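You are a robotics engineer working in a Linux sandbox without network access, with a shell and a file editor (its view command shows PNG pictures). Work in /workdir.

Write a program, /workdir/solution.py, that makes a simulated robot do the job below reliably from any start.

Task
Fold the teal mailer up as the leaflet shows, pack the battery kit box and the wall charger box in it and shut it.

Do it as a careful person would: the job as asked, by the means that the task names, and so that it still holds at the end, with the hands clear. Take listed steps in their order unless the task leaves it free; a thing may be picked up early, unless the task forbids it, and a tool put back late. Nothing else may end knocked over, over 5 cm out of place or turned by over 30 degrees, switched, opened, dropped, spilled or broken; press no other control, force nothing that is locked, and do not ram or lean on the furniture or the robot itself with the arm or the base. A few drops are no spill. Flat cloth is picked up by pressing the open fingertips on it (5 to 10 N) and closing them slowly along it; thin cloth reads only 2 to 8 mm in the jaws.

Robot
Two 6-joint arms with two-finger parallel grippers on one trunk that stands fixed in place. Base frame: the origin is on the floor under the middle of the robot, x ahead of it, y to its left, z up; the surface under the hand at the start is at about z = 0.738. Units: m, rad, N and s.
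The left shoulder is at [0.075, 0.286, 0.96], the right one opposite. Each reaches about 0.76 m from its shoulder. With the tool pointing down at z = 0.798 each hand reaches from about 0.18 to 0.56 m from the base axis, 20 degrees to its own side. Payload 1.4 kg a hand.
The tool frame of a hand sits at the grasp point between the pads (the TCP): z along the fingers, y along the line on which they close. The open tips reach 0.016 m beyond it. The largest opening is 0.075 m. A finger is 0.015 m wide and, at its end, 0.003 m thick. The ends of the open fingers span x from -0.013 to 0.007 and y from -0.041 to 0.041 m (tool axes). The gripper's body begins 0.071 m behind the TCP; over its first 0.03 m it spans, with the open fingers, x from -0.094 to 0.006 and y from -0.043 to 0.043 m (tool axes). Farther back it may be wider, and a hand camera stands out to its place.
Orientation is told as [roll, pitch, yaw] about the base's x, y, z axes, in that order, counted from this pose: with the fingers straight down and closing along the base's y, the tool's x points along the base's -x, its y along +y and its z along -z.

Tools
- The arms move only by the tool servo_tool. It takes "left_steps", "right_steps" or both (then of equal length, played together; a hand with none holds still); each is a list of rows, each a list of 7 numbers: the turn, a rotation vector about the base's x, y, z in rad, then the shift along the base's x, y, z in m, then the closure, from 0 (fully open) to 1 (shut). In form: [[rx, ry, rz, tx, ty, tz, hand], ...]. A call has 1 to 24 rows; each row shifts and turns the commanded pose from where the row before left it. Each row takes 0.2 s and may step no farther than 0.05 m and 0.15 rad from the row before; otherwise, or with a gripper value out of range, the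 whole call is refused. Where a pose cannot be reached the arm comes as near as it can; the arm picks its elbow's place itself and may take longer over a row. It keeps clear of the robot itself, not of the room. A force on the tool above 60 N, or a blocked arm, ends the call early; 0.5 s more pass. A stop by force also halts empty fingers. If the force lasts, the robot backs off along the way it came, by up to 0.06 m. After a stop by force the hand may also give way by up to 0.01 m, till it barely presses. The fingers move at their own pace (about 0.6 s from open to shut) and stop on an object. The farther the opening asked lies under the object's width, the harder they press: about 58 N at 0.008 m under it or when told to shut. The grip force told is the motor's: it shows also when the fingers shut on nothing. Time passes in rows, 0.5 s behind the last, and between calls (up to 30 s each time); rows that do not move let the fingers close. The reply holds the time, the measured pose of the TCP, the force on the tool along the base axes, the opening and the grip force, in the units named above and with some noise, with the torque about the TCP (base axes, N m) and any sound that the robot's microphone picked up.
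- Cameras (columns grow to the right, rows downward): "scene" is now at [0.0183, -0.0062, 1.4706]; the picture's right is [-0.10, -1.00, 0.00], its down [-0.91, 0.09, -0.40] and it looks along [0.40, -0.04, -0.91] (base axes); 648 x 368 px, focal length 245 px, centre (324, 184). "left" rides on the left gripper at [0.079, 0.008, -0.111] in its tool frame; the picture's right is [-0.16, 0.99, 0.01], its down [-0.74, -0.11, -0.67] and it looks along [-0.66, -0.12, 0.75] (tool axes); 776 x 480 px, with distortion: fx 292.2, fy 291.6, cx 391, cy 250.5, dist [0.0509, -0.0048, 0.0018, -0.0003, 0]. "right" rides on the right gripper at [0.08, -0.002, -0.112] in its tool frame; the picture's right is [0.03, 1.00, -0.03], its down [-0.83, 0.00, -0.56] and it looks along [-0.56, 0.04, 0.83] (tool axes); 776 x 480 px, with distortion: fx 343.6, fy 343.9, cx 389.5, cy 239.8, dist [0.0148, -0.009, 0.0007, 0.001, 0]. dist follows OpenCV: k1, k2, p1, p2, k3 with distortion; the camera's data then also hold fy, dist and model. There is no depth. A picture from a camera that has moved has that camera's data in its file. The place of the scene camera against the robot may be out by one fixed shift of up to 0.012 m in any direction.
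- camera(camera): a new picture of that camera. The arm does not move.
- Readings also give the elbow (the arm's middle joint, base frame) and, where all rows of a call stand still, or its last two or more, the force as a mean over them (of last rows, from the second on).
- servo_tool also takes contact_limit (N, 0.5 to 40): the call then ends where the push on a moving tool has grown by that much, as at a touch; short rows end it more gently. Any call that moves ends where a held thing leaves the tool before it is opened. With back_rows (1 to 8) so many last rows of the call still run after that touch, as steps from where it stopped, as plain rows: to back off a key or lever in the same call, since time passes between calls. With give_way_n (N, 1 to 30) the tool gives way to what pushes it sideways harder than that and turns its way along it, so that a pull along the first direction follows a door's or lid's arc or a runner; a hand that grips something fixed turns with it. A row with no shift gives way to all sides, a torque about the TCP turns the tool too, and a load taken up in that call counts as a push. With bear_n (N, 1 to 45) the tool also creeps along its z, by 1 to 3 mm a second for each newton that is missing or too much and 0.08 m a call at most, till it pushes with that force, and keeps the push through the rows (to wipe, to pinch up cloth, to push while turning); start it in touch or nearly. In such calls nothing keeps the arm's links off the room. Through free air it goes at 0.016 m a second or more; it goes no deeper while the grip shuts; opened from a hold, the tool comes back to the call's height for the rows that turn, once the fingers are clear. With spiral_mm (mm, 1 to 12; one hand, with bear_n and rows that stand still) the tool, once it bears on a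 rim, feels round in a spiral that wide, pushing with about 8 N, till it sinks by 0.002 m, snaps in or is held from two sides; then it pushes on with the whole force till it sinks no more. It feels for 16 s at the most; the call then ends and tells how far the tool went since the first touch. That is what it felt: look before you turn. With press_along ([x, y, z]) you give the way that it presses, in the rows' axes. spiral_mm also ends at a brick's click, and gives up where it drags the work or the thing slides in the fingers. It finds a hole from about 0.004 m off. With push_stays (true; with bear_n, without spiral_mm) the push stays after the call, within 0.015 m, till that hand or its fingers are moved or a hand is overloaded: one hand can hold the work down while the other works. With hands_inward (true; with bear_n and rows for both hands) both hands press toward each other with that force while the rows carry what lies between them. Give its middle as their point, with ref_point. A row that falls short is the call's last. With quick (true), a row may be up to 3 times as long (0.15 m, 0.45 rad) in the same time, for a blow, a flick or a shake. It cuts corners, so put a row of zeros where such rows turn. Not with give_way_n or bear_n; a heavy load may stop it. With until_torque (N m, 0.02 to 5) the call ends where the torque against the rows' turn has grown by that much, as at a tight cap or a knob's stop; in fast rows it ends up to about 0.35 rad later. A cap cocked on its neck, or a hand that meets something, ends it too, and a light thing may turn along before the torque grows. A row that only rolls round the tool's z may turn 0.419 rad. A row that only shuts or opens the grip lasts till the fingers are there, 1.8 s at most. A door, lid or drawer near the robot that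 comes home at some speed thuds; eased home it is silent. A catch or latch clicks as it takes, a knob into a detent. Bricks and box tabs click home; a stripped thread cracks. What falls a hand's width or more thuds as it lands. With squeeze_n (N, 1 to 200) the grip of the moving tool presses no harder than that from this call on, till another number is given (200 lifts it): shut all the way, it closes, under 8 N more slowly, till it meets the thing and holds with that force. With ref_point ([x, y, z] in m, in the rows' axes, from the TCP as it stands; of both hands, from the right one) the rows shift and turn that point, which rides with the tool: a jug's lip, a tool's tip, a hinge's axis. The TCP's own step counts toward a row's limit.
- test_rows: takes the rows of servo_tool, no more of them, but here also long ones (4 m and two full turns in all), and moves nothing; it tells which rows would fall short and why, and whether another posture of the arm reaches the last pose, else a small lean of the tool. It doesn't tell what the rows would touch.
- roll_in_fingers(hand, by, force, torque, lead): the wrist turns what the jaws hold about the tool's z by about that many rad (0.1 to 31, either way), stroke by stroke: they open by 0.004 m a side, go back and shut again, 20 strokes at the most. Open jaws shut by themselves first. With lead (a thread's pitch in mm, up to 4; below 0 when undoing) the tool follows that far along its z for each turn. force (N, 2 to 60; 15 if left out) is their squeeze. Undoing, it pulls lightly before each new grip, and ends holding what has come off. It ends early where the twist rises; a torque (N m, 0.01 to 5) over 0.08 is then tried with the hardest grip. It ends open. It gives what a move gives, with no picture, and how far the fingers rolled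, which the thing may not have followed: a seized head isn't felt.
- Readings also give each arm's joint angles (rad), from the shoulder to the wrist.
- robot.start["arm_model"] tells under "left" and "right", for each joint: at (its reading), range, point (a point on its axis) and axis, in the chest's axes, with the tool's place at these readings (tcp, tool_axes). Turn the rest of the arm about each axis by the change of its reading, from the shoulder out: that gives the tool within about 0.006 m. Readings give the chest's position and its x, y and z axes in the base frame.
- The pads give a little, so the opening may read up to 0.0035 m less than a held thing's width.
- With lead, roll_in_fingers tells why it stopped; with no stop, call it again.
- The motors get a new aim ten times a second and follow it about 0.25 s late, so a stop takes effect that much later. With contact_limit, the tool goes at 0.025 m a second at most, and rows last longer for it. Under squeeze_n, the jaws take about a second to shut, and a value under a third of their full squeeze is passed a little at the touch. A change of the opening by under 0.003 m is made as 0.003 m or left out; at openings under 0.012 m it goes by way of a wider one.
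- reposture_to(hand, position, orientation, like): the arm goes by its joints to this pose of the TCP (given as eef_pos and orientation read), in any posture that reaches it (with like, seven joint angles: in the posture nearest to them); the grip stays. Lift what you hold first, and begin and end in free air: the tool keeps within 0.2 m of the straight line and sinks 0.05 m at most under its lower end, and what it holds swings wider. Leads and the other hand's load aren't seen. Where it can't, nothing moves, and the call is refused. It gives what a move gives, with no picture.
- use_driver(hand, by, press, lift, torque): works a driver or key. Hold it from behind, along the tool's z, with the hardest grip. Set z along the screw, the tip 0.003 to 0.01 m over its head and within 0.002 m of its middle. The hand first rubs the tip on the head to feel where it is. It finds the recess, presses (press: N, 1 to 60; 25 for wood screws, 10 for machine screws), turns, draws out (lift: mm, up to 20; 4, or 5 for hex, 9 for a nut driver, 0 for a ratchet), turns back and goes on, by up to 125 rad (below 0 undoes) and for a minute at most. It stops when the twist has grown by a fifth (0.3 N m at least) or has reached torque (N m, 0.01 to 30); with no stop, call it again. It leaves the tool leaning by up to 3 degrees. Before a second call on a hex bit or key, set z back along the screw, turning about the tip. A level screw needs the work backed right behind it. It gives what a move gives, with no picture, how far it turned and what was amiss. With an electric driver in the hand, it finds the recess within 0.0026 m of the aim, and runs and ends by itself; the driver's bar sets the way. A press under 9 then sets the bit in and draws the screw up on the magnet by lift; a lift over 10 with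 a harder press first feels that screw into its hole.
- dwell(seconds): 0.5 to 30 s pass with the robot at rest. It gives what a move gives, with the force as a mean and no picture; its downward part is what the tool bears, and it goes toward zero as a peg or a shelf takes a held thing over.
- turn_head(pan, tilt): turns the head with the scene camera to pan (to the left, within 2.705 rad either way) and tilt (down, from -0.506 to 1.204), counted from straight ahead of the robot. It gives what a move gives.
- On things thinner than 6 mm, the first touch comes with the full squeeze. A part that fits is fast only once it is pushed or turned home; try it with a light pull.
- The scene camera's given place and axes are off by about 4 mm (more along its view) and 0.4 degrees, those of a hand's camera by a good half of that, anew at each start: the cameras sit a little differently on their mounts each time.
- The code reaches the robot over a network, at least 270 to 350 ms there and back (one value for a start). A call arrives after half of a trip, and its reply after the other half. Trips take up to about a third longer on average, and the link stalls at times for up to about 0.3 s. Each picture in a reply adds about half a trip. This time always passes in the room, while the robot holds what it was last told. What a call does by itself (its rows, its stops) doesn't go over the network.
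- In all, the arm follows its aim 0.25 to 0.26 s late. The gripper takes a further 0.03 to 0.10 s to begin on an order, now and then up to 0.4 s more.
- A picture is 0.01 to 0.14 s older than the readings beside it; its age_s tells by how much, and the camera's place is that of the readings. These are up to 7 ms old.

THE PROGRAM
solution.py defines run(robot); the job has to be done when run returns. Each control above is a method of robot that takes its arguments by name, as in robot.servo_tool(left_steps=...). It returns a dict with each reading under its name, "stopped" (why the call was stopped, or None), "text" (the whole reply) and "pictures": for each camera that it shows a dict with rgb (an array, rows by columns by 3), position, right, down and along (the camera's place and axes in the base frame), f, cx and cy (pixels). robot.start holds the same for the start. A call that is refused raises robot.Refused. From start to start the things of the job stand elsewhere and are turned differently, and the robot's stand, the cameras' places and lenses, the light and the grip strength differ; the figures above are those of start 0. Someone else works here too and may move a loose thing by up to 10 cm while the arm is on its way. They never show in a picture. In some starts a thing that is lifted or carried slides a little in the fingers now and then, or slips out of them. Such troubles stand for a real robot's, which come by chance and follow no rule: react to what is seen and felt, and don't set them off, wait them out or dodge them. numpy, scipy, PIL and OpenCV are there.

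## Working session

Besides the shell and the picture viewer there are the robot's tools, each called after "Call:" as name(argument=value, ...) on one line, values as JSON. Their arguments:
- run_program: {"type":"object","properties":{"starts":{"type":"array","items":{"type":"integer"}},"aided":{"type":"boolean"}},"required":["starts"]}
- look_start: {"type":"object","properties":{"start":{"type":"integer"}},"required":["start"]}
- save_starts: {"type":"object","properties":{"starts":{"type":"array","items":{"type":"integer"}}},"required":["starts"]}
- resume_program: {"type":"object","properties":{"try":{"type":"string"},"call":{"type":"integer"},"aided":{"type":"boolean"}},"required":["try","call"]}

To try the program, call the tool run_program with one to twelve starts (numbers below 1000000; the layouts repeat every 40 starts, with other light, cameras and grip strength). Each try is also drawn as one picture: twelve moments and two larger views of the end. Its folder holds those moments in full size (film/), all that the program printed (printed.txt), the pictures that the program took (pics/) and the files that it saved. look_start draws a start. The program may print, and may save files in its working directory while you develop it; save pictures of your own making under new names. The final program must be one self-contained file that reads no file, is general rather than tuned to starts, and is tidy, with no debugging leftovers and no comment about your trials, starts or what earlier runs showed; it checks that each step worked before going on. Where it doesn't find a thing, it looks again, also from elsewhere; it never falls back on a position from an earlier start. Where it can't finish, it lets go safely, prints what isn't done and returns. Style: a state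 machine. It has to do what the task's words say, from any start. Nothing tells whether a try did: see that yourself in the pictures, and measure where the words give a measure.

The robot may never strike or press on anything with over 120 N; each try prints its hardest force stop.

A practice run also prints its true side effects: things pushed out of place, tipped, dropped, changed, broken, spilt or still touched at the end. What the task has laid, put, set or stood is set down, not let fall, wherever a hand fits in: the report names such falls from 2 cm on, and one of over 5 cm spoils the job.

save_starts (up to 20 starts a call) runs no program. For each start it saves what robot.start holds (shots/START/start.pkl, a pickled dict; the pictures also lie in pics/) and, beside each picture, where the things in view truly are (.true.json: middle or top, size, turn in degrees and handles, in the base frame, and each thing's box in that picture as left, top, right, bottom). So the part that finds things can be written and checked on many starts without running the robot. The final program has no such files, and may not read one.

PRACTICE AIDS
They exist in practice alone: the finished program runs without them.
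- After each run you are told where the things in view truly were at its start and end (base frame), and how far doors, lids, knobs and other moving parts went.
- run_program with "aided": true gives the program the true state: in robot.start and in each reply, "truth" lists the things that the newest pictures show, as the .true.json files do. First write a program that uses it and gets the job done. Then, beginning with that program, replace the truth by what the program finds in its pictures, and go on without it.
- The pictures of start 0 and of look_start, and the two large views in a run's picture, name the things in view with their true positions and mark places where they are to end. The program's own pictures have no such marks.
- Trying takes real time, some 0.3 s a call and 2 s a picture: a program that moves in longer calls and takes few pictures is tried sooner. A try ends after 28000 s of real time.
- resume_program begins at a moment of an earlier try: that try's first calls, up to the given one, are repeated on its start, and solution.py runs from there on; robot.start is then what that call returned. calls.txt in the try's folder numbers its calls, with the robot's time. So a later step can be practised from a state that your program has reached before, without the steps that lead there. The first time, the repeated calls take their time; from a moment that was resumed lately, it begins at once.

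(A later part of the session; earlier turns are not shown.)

```bash
cd /workdir && wc -l src/*.py && cat src/h_folds.py
```

```text
    95 src/a_math.py
   272 src/b_arm.py
    76 src/c_vision.py
   156 src/d_blank.py
   249 src/e_rig.py
   150 src/f_track.py
    72 src/f_ucarton.py
    60 src/f_vtable.py
   178 src/g_plan.py
   473 src/h_folds.py
   129 src/i_room.py
   577 src/m_job.py
   108 src/z_dev.py
  2595 total


# ---------------------------------------------------------------- motions of one hand
# Each is told for the right hand, in the mailer's axes, in mm, degrees and N, and is mirrored for the left.

SPRING_BACK = (10, 55, 95, 138, 180), (0, 20, 46, 75, 105)
SPRUNG_SIDE = 50, 40, 67
MISSED_TUCK = {"lid": 76, "flap": 42}


def kept(angle):
    """The angle that a fresh crease springs back to."""
    return np.interp(angle, *SPRING_BACK)


def bend_for(angle):
    return np.interp(angle, *SPRING_BACK[::-1])


def tips_at(m, hand, point, heading, tilt, roll, offset=0.0):
    mirror = -SIDE[hand]
    return pose(point, m.level @ attitude(mirror * heading, tilt, mirror * roll)) @ pose([0, mirror * offset * MM, 0])


def against(m, panel, face, tips, opening=0.0, also=(), finger=0):
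    """The pose shifted along a panel's normal until the fingers just touch its inner (1) or outer (-1) face."""
    balls = fingers(opening)
    balls = carry(tips, balls[balls[:, 1] * finger >= 0])
    beyond, height = (a[[NAMES.index(name) for name in (panel, *also)]] for a in m.locate(balls[:, :3]))
    depth = (balls[:, 3] + HALF_CARD - face * height - 3 * beyond).max()
    return pose(m.vector(panel, 0, 0, face * depth)) @ tips


def astride(m, hand, first, second, tilt, **changes):
    """A stop with each fingertip on the outside of a panel; first and second give the panel and the spot on it."""
    a, b = (m.point(panel, x, SIDE[hand] * y, -1.5) for panel, x, y in (first, second))
    x, y, z = m.level.T @ (a - b) * [1, -SIDE[hand], 1] / MM
    opening = np.sqrt(x * x + y * y + z * z)
    tips = tips_at(m, hand, (a + b) / 2, np.arctan2(-x, y) / DEG, tilt, np.arcsin(z / opening) / DEG)
    for panel, finger in ((first[0], -SIDE[hand]), (second[0], SIDE[hand])) * 2:
        tips = against(m, panel, -1, tips, opening, finger=finger)
    return replace(Stop(tips, opening, mailer=m, touch=(first[0], second[0]), speed=0.05), **changes)


def look_at(m, target, distance, heading, pick, hand):
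    """Point the hand's camera at a point, so that it shows beyond the fingertips. The heading is the robot's."""
    turn = attitude(-SIDE[hand] * pick(heading, 30), pick(20, 15))
    eye = target - pick(distance, 80) * MM * (turn @ rotv(-pick(20, 5) * DEG * EY) @ EZ)
    return [Stop(pose(eye, turn) @ pose([-0.08, 0, 0.127]), mailer=m)]


def watch(m, pick, hand):
    return look_at(m, m.point("base", 30, 0, 40), 400, 80, pick, hand)


SURVEY = ((0.39, 0.06, 0.19, 40, 0), (0.32, 0.21, 0.10, 55, 15), (0.51, 0.21, 0.11, 100, -10), (0.49, 0.06, 0.13, 10, 20),
          (0.41, -0.04, 0.10, 95, -20), (0.32, -0.01, 0.10, 45, 0), (0.38, 0.10, 0.09, -20, 0), (0.38, 0.35, 0.15, 80, 0))


def survey(m, x, y, z, heading, roll, pick, hand):
    """One of the poses, spread over the working space, from which the hand's camera sees much of the flat blank."""
    point = x, np.clip(m.place[1, 3], -0.15, 0.15) + SIDE[hand] * pick(y, 0.04), m.place[2, 3] + z
    return [Stop(pose(point, attitude(-SIDE[hand] * pick(heading, 20), pick(8, 35), -SIDE[hand] * pick(roll, 15))), mailer=m)]


def hold_down(m, hand, panel, x, y, turn, opening=0.0, force=18.0):
    """Press a panel onto the table; a base that is tipped up is led down."""
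    def stop(now):
        tips = tips_at(m, hand, now.point(panel, x, SIDE[hand] * y), *turn)
        return Stop(against(now, panel, 1, tips, opening), opening, mailer=now, touch=(panel, "table"), speed=0.05)

    tilts = [m.tilt] if panel == "back" else np.linspace(0, m.tilt, int(1.8 + m.tilt / 15))[::-1]
    down = [stop(m.lying(tilt)) for tilt in tilts]
    return [down[0].shifted(0.035 * EZ), *down, replace(down[-1], force=-force * EZ)]


def hold_back(m, pick, hand):
    return hold_down(m.tipped(m.angles["back"]), hand, "back", pick(106, 8), pick(60, 40),
                     (pick(90, 40), pick(-15, 35), pick(5, 25)), force=28)


def hold_base(m, pick, hand):
    return hold_down(m, hand, "base", pick(5, 20), pick(0, 60), (pick(60, 60), pick(25, 20), pick(-20, 25)))


def hold_base_rear(m, pick, hand):
    return hold_down(m, hand, "base", pick(32, 15), pick(78, 20), (pick(75, 50), pick(36, 12), pick(-10, 20)), force=28)


def hold_inside(m, pick, hand):
    return hold_down(m, hand, "base", pick(-12, 25), pick(35, 30), (pick(45, 60), pick(26, 20), pick(12, 30)))


def hold_side(m, pick, hand):
    return hold_down(m, hand, hand + " inner", pick(0, 15), pick(200, 10), (pick(85, 30), pick(35, 12), 0), WIDE, 28)


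def hold_corner(diagonal, m, pick, hand):
    """Set the fingertips on the table in the corner between an ear and a side wall; two opposite corners cage the blank."""
    heading, tilt = pick(30, 110), pick(5, 22)

    def stop(room, height=0.0, **changes):
        point = m.point("base", diagonal * SIDE[hand] * (67 + room), SIDE[hand] * (166 + room), height - 1.5 + 0.1 * abs(tilt))
        return Stop(tips_at(m, hand, point, heading, tilt, 0), mailer=m, touch=(*side_parts(hand), "table"), speed=0.05, **changes)

    return [stop(15, 40), stop(15, 12, exact=True), stop(15, force=-2 * EZ), stop(5, force=-2.5 * EZ)]


def hold_front(m, pick, hand):
    """Pinch the front wall from above. As the pads set it more upright, the base slides back under them."""
    y, tilt, upright = SIDE[hand] * pick(45, 20), pick(15, 30), pick(max(m.angles["front"], 62), 24)

    def stop(angle, opening, **changes):
        now = m.bent({"front": angle})
        now = Mailer(pose((m.point("front", -128, y) - now.point("front", -128, y)) * [1, 1, 0]) @ m.place, now.angles)
        tips = tips_at(m, hand, now.point("front", -128, y), 90, tilt, upright - 90) @ pose(0.009 * EZ)
        return Stop(tips, opening, mailer=now, touch=("front",), speed=0.06, **changes)

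    around = stop(m.angles["front"], 50)
    return [around.shifted(0.05 * EZ), around.shifted(0.025 * EZ), around, stop(upright, 0, pause=2)]


def drag(hold, way, pick, hand):
    """Slide the mailer through a list of its poses."""
    *down, held = hold(way[0], pick, hand)
    held.force = np.multiply(held.force, not held.clasp)
    moves = [now.place @ inv(way[0].place) for now in way]
    spots = [apply(move, held.pose[:3, 3]) for move in moves]
    pulls = [held.force - 0.6 * held.force[2] * unit(b - a) for a, b in zip(spots, spots[1:])]

    def moved(stop, move, **changes):
        return replace(stop, pose=move @ stop.pose, mailer=Mailer(move @ stop.mailer.place, stop.mailer.angles), pause=0, **changes)

    return [*down, held, *(moved(held, move, force=pull) for move, pull in zip(moves[1:], pulls)),
            *(moved(stop, moves[-1]) for stop in (held, *down[::-1]))]


def lift_edge(bend, panel, edge, hinge, heading, finger, resistance, goal, pick, hand):
    """Press one pad against the edge of a lying panel and lift it by friction, so that its crease keeps an angle.

    Only the very end of the pad gets hold, and only if it stands nearly upright and its lower corner leads."""
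    m, tilt, hard = bend(0), pick(12, 12), 3 * resistance
    axle = m.point("base", *hinge, -1)
    span = m.point(panel, *edge, -1) - axle
    radius, out = np.linalg.norm(span), unit(span)

    def stop(angle, inward=0.0, upward=0.0, opening=59.0, speed=0.05, **changes):
        ray, lift = (np.cos(a * DEG) * out + np.sin(a * DEG) * EZ for a in (angle, angle + 90))
        tips = tips_at(m, hand, axle + radius * ray + 0.1 * tilt * MM * EZ, heading - 10 * finger, tilt, 5 * finger, 29.5 * finger)
        return Stop(tips, opening, upward * lift - inward * ray, bend(angle), (panel, "base", "table"), speed=speed, **changes)

    down, rest = stop(0, opening=WIDE), kept(goal - 4)
    return [down.shifted(0.03 * EZ), down.shifted(0.01 * EZ, exact=True), down.shifted(0.001 * EZ), stop(0, 0, -2),
            stop(0, hard, -3, pause=1), stop(0.2 / radius, hard, 1, speed=0.02),
            stop(0.7 / radius, hard, 0.6 * resistance, speed=0.03, then="check_hold"),
            *(stop(angle, hard, resistance) for angle in np.linspace(1.3 / radius, goal, 3)),
            stop((goal + rest) / 2, 0.4 * hard, 0.4 * resistance), stop(rest), stop(rest).shifted(0.012 * out)]


def raise_front(m, pick, hand):
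    """Swing the base up about the back wall's crease; then pinch the front wall and keep it upright while the base comes down."""
    y, swing, tilt, rolls = SIDE[hand] * pick(55, 28), pick(84, 18), pick(15, 25), (pick(-20, 16), pick(-15, 25))
    start, stops = m.angles["back"], []
    if start < 3:
        start, stops = 4.5, lift_edge(m.tipped, "front", (-135.5, y), (66.4, y), 90, -1, 2.1, 34, pick, hand)

    def stop(now, lean, opening=0.0, aside=0.0, **changes):
        tips = tips_at(m, hand, now.point("front", -135.5, y), 90, tilt, lean, aside) @ pose(0.016 * EZ)
        tips[2, 3] = max(tips[2, 3], m.hinge[2] + 0.005)
        return Stop(tips, opening, mailer=now, touch=("front", "table"), speed=0.06, **changes)

    def pushed(angle, lift=0.0):
        now = m.tipped(angle).bent({"front": m.angles["front"] + 3.5 * lift})
        force = now.vector("base", lift / np.tan((angle + 15) * DEG), 0, lift)
        return stop(now, np.interp(angle, [25, 70], rolls), 46, -24, force=force)

    def pinched(back, front, tipped=None, **changes):
        now = m.bent({"back": back, "front": front}).lying(back if tipped is None else tipped)
        return stop(now, now.tilt + front - 90, held=tipped is None, **changes)

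    before, back = pushed(start).shifted(-0.012 * m.level[:, 0]), kept(swing)
    sprung = stop(m.bent({"back": back, "front": kept(95)}).lying(), -12, 44, held=False)
    return [*(stops or [before.shifted(0.035 * EZ)]), before, pushed(start),
            *(pushed(angle, np.interp(angle, [start, bend_for(start)], [0.7, 1.9])) for angle in np.linspace(start + 4, swing, 6)),
            pushed(64, 1.4), pinched(62, 5, pause=2, then="check_pinch"), pinched(50, 35), pinched(back + 5, 55),
            pinched(back, 75, 17), pinched(back, 95, 0, force=-2 * EZ), sprung, sprung.shifted(0.035 * EZ)]


def push_over(m, crease, panel, knots, goal, moment, hand, leave, flex={}, rest=None):
    """Lead a panel round a crease to the goal with shut fingers, and let it spring back.

    Each knot gives an angle, the spot on the panel and the hand's turn there. The hand comes and goes by the
    shift leave, in the panel's axes. Other creases flex meanwhile by the angles given."""
    start = m.angles[crease]
    rest = rest or max(start, kept(goal))
    angles, *columns = np.array(knots, float).T

    def stop(angle, load=0.0):
        now = m.bent({crease: angle} | {name: m.angles[name] + by(angle) * load for name, by in flex.items()})
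        x, y, *turn = (np.interp(angle, angles, column) for column in columns)
        y *= SIDE[hand]
        tips = against(now, panel, -1, tips_at(m, hand, now.point(panel, x, y), *turn),
                       also=[name for name in flex if PANELS[name].parent == panel])
        lever = (np.r_[x, y, 0] * MM - PANELS[crease].crease) @ PANELS[crease].out
        return Stop(tips, 0, now.vector(panel, 0, 0, load * moment / lever), now, (panel, *flex))

    def off(at):
        near = at.shifted(at.mailer.vector(panel, 0, 0, -0.008))
        return [near, near.shifted(at.mailer.vector(panel, leave[0], SIDE[hand] * leave[1], 0) * MM, touch=())]

    there = [stop(angle, np.interp(angle, [start, bend_for(start) + 1, bend_for(start) + 12], [0, 0.4, 1]))
             for angle in (*np.linspace(start, goal - 8, 6), goal)]
    there[-1].exact = True
    back = [stop(angle) for angle in np.linspace(goal, rest - 8, 4)[1:]]
    away = off(back[-1])
    away[-1].mailer = m.bent({crease: rest})
    return off(there[0])[::-1] + there + back + away


def crease_front(m, pick, hand, goal=151):
    y, heading, tilt = pick(-35, 12), pick(90, 30), pick(20, 20)
    knots = (45, -120, y, heading, tilt, pick(-23, 20)), (150, -114, y, heading, tilt, pick(-20, 15))
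    return push_over(m, "front", "front", knots, goal, 0.28, hand, (-35, 0))


def stand_front(m, pick, hand):
    spot = -118, pick(-20, 30), pick(90, 30), pick(20, 20), pick(-22, 20)
    return push_over(m, "front", "front", [(0, *spot)], 95, 0.08, hand, (-35, 0), rest=87)


def raise_back(m, pick, hand):
    knots = ((20, pick(203, 20), pick(134, 5), pick(3, 30), pick(22, 25), pick(62, 12)),
             (80, pick(182, 10), pick(116, 12), pick(10, 30), pick(8, 25), pick(68, 15)))
    return push_over(m, "back", hand + " wing", knots, 100, 0.35, hand, (0, 60),
                     {"lid": lambda a: 6, hand + " wing": lambda a: 6})


def crease_back(m, pick, hand, goal=150):
    """Push on the wing at first, where there is room, and in the end on the wall itself, so that the lid stays straight."""
    first = pick(186, 6), pick(120, 6)
    knots = ((44, *first, pick(12, 30), pick(18, 25), pick(66, 12)), (85, *first, pick(18, 30), pick(12, 25), pick(62, 20)),
             (128, pick(132, 2), pick(82, 4), pick(15, 40), pick(0, 25), pick(40, 25)))
    return push_over(m, "back", "lid", knots, goal, 0.36, hand, (0, 60),
                     {"lid": lambda a: 4, hand + " wing": lambda a: 2, hand + " back ear": lambda a: 0})


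def stand_back(m, pick, hand):
    spot = pick(195, 25), pick(125, 12), pick(12, 30), pick(10, 25), pick(62, 20)
    return push_over(m, "back", hand + " wing", [(0, *spot)], 93, 0.1, hand, (0, 60),
                     {"lid": lambda a: 2, hand + " wing": lambda a: 2}, 87)


def twist_front_ear(m, pick, hand, goal=158):
    """Take the ear from above and turn it in; the hand keeps the limp wall in place."""
    ear, tilt, first = hand + " front ear", pick(0, 15), max(m.angles[hand + " front ear"], pick(15, 15))

    def stop(angle, opening, wall=84.0, facing=None, **changes):
        now = m.bent({ear: angle, "front": wall})
        turn = rotv((wall - 90) * DEG * EY) @ attitude(SIDE[hand] * (90 - (facing or angle)), tilt)
        tips = pose(now.point(ear, -111, SIDE[hand] * 146), m.level @ turn)
        return Stop(tips, opening, mailer=now, touch=(ear, "front"), **changes)

    around, sprung = stop(m.angles[ear], 40, m.angles["front"], first), stop(92, 36)
    return [around.shifted(0.035 * EZ, exact=True), around, replace(around, opening=0, pause=2),
            *(stop(angle, 0) for angle in np.linspace(first, goal, 7)[:-1]), stop(goal, 0, pause=4),
            stop(125, 0), stop(92, 0), sprung, sprung.shifted(0.035 * EZ, mailer=m.bent({ear: kept(goal)}))]


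def crease_back_ear(m, pick, hand, goal=155):
    knots = ((0, pick(83, 3), 148, pick(3, 50), pick(5, 30), pick(50, 25)),
             (75, pick(83, 3), 145, pick(10, 60), pick(35, 25), pick(28, 35)),
             (150, pick(83, 3), 145, pick(48, 60), pick(35, 25), pick(-15, 35)))
    return push_over(m, hand + " back ear", hand + " back ear", knots, goal, 0.04, hand, (pick(20, 30), 28),
                     {"back": lambda a: np.interp(a, [30, 150], [6, -14])})


def lift_side(m, pick, hand):
    outer, top, inner = side_parts(hand)[:3]
    x, side = pick(0, 8), SIDE[hand]
    return lift_edge(lambda a: m.bent({outer: 0, top: 0.4 * a, inner: 0.6 * a}), inner, (x, side * 250), (x, side * 181),
                     0, 1, 2.8, 54, pick, hand)


def pull_side(m, pick, hand):
    """Take an inner wall that stands up by itself and draw the outer wall off the table with it."""
    outer, top, inner = side_parts(hand)[:3]
    up, crest, over = (m.angles[name] for name in (outer, top, inner))
    return twist(m, hand, inner, (pick(0, 25), 232), m.bent({outer: 0, top: 0, inner: 90}), (0, pick(20, 25), 0),
                 [{outer: angle, top: share * crest, inner: share * over}
                  for angle, share in ((up, 1), (45, 0.5), (65, 0.25), (86, 0), (65, 0.2), (45, 0.4))])


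def side_parts(side):
    return [f"{side} {name}" for name in ("outer", "top", "inner", "front ear", "back ear")]


def latch(m, hand, x, tilt):
    """Squeeze the doubled wall shut; then one fingertip keeps its foot in place while the palm presses the tabs home."""
    def stop(z, opening, force=0.0, roll=0.0, **changes):
        tips = tips_at(m, hand, m.point("base", x, SIDE[hand] * (105 - 0.5 * roll), z), 0, tilt, roll)
        return Stop(tips, opening, force * m.vector("base", 0.15, 0, -1), m, (*side_parts(hand), "base", "table", "front"),
                    side_parts(hand), speed=0.05, at=(0.008, 0, -0.087), **changes)

    return [stop(33, 18, 6), stop(31, 0, 6, pause=3), stop(30, 24, 4, pause=1), stop(15, 22, 6),
            stop(14, 0, 6, pause=3, then="ratchet"), stop(14, 13, pause=2), stop(8, 13, 5, -5),
            stop(6, 13, 40, -5, pause=4, then="press_home"), stop(13, 16), stop(14, 44), stop(95, 44)]


def fold_side(m, pick, hand):
    """Stand the side up with shut fingers; then one finger rolls the inner wall over while the other backs the outer.

    The fingers stay wide open meanwhile, since they would jam if both bore on the card."""
    outer, top, inner = side_parts(hand)[:3]
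    side, x, first, last, lean = SIDE[hand], pick(12, 8), pick(18, 25), pick(33, 2), pick(55, 8)

    def shape(up, over):
        crest = np.interp(over, [0, 45, 110, 150, 180], [0, 12, 18, 36, 85])
        return m.bent({outer: up, top: crest, inner: over - crest})

    def pushed(up, over, force, opening=0.0, roll=lean, y=227, **changes):
        now = shape(up, over)
        tips = tips_at(m, hand, now.point(inner, x, side * y), 0, np.interp(up, [0, 82], [first, last]), roll, -opening / 2)
        tips = against(now, inner, -1, tips, opening)
        tips[2, 3] = max(tips[2, 3], m.place[2, 3] + 0.002)
        return Stop(tips, opening, now.vector(inner, 0, 0, force) if over < 90 else -force * EZ, now, (*side_parts(hand), "table"),
                    speed=0.06, at=(0, -side * opening / 2 * MM, 0), **changes)

    up, over = m.angles[outer], m.angles[top] + m.angles[inner]
    if over > 60:
        around = pushed(up, over, 0, 64, 42)
        begin = [around.shifted(-back * around.pose[:3, 2], exact=back == 0.015) for back in (0.05, 0.015, 0)]
        begin.append(pushed((up + 82) / 2, max(over, 95), 3, 60, 36))
    else:
        under, bent = pushed(up, over, 0, y=238, exact=True), max(over, 30)
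        under.pose[2, 3] = max(m.place[2, 3] + 0.0015, under.pose[2, 3] - 0.01)
        before = under.shifted(m.vector("base", 0, side * 0.026, 0))
        begin = [before.shifted(0.03 * EZ, exact=False), before, under, pushed(up + 6, bent, 0.5, y=233),
                 *(pushed(angle, bent, 1.5) for angle in (18, 40, 62) if angle > up + 8), pushed(80, bent, 1.5, 0, 50),
                 pushed(82, bent + 8, 1.5, 70, 50, pause=2, then="steady"), pushed(84, (bent + 85) / 2, 3, 70, 47),
                 pushed(84, 85, 4, 70, 40)]
    return [*begin, pushed(82, 108, 6, 70, 25), pushed(82, 128, 8, 66, 12), pushed(83, 148, 11, 54, 4, exact=True),
            *latch(shape(90, 180), hand, x, last)]


def hold_wall(m, pick, hand):
    """Pinch the finished side wall and press it onto the table."""
    tips = tips_at(m, hand, m.point("base", pick(-30, 18), SIDE[hand] * 105, pick(42, 10)), 0, pick(25, 25), 0)
    around = Stop(tips, 32, mailer=m, touch=side_parts(hand))
    shut = replace(around, opening=4, clasp=around.touch)
    return [around.shifted(0.05 * EZ), around, shut, replace(shut, force=-12 * EZ)]


def twist(m, hand, panel, spot, upright, turn, states):
    """Pinch a panel at a spot, lead it through the states and let go. The turn is the hand's in the upright state."""
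    spot = spot[0], SIDE[hand] * spot[1]
    hold = inv(upright.frames[panel]) @ tips_at(m, hand, upright.point(panel, *spot), *turn)
    shut = [Stop(now.frames[panel] @ hold, 0, mailer=now, touch=(panel,)) for now in map(m.bent, states)]
    around = shut[0].shifted(m.point(panel, *spot) - shut[0].pose[:3, 3], opening=40, mailer=m)
    end = replace(shut[-1], opening=36)
    farthest = max(shut, key=lambda stop: stop.mailer.angles[panel])
    farthest.pause = 4
    return [around.shifted(-0.035 * around.pose[:3, 2], exact=True), around, replace(around, opening=0, pause=2), *shut,
            end, end.shifted(-0.035 * end.pose[:3, 2])]


def twist_wing(m, pick, hand):
    wing, lid = hand + " wing", pick(3, 8)
    return twist(m, hand, wing, (pick(222, 10), 138), m.bent({wing: 0, "lid": 90 - m.angles["back"]}),
                 (90, pick(50, 20), 0), [{wing: angle, "lid": lid} for angle in (pick(20, 12), 45, 70, 90, 108, 80, 55)])


def twist_flap(m, pick, hand, goal=138):
    """Turn the flap as far as the wrist goes; from there the upper fingertip alone pushes it on."""
    lean, y = pick(-8, 12), pick(42, 35)
    states = (3, pick(22, 10)), (0, 45), (lean / 2, 65), (lean, 85), (lean, 100)
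    *turned, last = twist(m, hand, "flap", (309, y), m.bent({"flap": 0, "lid": 90 - m.angles["back"]}),
                          (90, pick(25, 35), 0), [{"lid": lid, "flap": flap} for lid, flap in states])[:-2]

    def pushed(angle, force, opening=40, lid=lean, **changes):
        now = m.bent({"lid": lid, "flap": angle})
        tips = pose(now.point("flap", 309, SIDE[hand] * y, -1.5), last.pose[:3, :3]) @ pose([0, SIDE[hand] * -opening / 2 * MM, 0])
        return Stop(against(now, "flap", -1, tips, opening, finger=SIDE[hand]), opening, now.vector("flap", 0.3 * force, 0, force),
                    now, ("flap",), speed=0.05, **changes)

    sprung = pushed(kept(goal), 0, lid=2)
    return [*turned, replace(last, pause=0), pushed(102, 4, 16), pushed(108, 4), pushed(goal - 14, 4.5), pushed(goal, 5, exact=True),
            pushed(105, 1, lid=lean / 2), sprung, sprung.shifted(-0.045 * last.pose[:3, 2])]


def lead_wings(m, pick, hand):
    """Together with the other hand: press the wings in and bring the lid down till they are between the side walls."""
    wing, inboard, tilts = hand + " wing", pick(62, 12), (pick(15, 30), pick(35, 30))

    def stop(lid, angle, inward=3.0, down=3.0, **changes):
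        now = m.bent({"lid": lid, "left wing": angle, "right wing": angle})
        return astride(now, hand, ("lid", 254, inboard), (wing, 233, 130), np.interp(lid, [0, 60], tilts),
                       force=now.vector(wing, 0, 0, inward) - down * EZ, touch=(wing, "flap", "lid"), **changes)

    lid, away = m.angles["lid"], m.vector("base", 0, SIDE[hand], 1)
    first, last = stop(lid, m.angles[wing], 0, 0), stop(65, 89, 0, 0)
    return [first.shifted(0.025 * away), first.shifted(0.008 * away, exact=True), first, stop(lid + 3, 80, 1.5),
            stop(lid + 8, 102), stop(22, 102), stop(36, 102), stop(50, 100), stop(65, 98), last,
            last.shifted(0.03 * away)]


def hold_rim(m, pick, hand):
    """Press on the top of the side wall, next to the wing."""
    tips = tips_at(m, hand, m.point("base", pick(15, 15), SIDE[hand] * 102.5, 72), pick(0, 30), pick(20, 25), pick(38, 12))
    down = Stop(tips, mailer=m, touch=(*side_parts(hand), hand + " wing", "lid"), speed=0.05)
    return [down.shifted(m.vector("base", 0, SIDE[hand] * 0.025, 0.025)),
            down.shifted(m.vector("base", 0, SIDE[hand] * 0.002, 0.008), exact=True), down, replace(down, force=-16 * EZ)]


def tuck_flap(m, pick, hand):
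    """One finger bends the flap in while the other brings the lid down and presses it shut."""
    y, tilt, shut = pick(10, 35), pick(25, 25), 180 - m.angles["back"]

    def stop(above, flap, inward=0.0, down=0.0, **changes):
        return astride(m.bent({"lid": shut - above, "flap": flap}), hand, ("flap", 308, y), ("lid", 238, y), tilt,
                       force=m.vector("base", inward, 0, -down), **changes)

    def pressed(above, force=0.0, **changes):
        now = m.bent({"lid": shut - above, "flap": 95})
        tips = tips_at(m, hand, now.point("lid", 238, SIDE[hand] * y, -1.5), 90, tilt, -8 - above, 27)
        return Stop(against(now, "lid", -1, tips, 54, finger=SIDE[hand]), 54, -force * EZ, now, ("lid", "flap", "front"),
                    speed=0.05, **changes)

    # Only friction holds the lid down, and it may spring up meanwhile.
    above, flap = min(shut - m.angles["lid"], 43), m.angles["flap"]
    sprung, last = stop(60, flap), pressed(0)
    return [sprung.shifted(0.025 * EZ), sprung, stop(above + 3, flap, then="steady"), stop(above, flap + 3, 0, 1),
            stop(41, 100, 2, 2), stop(39, 119, 4, 3, then="steady"), stop(31, 119, 4, 3.5, then="steady"),
            stop(22, 117, 4, 3.5), pressed(14, 3), pressed(7, 5),
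            pressed(0, 10, pause=3), last, last.shifted(0.04 * EZ)]


def lift_lid(m, pick, hand, goal=38):
    """Raise the lid again with one finger under the edge of its flap."""
    y, tilt, roll = SIDE[hand] * pick(25, 35), pick(22, 25), pick(-45, 10)

    def stop(lid, under, force=0.0, **changes):
        now = m.bent({"lid": lid})
        tips = tips_at(m, hand, now.point("flap", 327, y, 1.5), 90, tilt, roll, -WIDE / 2) @ pose(under * MM * EZ)
        return Stop(tips, WIDE, force * EZ, now, ("flap",), speed=0.05, **changes)

    lid, below = m.angles["lid"], m.vector("base", -0.008, 0, -0.008)
    return [stop(lid, -30).shifted(below), stop(lid, -8, exact=True).shifted(below), stop(lid, 18).shifted(below),
            *(stop(angle, 18, 1.5) for angle in np.linspace(lid, goal, 4)), stop(goal, -25)]


def shift_carton(m, goal, height, carton, pick, hand):
    """Go down beside a carton, and later down to its goal from the height given. The hand heads along their x."""
    tilt = pick(15, 40)
    low = max(0.005 + 0.005 * np.sin(abs(tilt) * DEG), carton.size[2] - 0.017)
    hold = pose([0.006 * np.tan(tilt * DEG) - 0.003, 0, low], attitude(0, tilt))
    around = Stop(carton.place @ hold, WIDE, mailer=m, touch=(carton.name, "table"), speed=0.06)
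    there = replace(around, pose=goal @ hold, opening=carton.size[1] / MM + 8, touch=(*CARTONS, *NAMES, "table"))
    return [around.shifted(0.05 * EZ), around.shifted(0.032 * EZ, exact=True), replace(around, exact=True),
            there.shifted(height * EZ), there]


def draw_carton(m, goal, carton, pick, hand):
    """Hook both fingertips over the far edge of a box that lies too far off for a grip, and draw it nearer."""
    far = far_side(carton, hand)
    hold = pose(carton.size * (far / 2 + EZ), attitude(np.arctan2(far[1], far[0]) / DEG, pick(32, 20))) @ pose([-0.006, 0, 0.011])
    opening, beyond = 0.5 * (carton.size[1::-1] @ np.abs(far[:2])) / MM, pose(0.007 * far)

    def stop(u, off=np.eye(4), force=(0, 0, 0)):
        return Stop(blend(carton.place, goal, u) @ off @ hold, opening, force, m, (carton.name, "table"), speed=0.05)

    first, last, pull = stop(0, beyond), stop(1, beyond), unit(goal[:3, 3] - carton.place[:3, 3]) - EZ
    return [first.shifted(0.045 * EZ), first.shifted(0.02 * EZ, exact=True), replace(first, then="steady"),
            *(stop(u, force=pull) for u in (0, 0.5, 1)), last, last.shifted(0.045 * EZ)]
```

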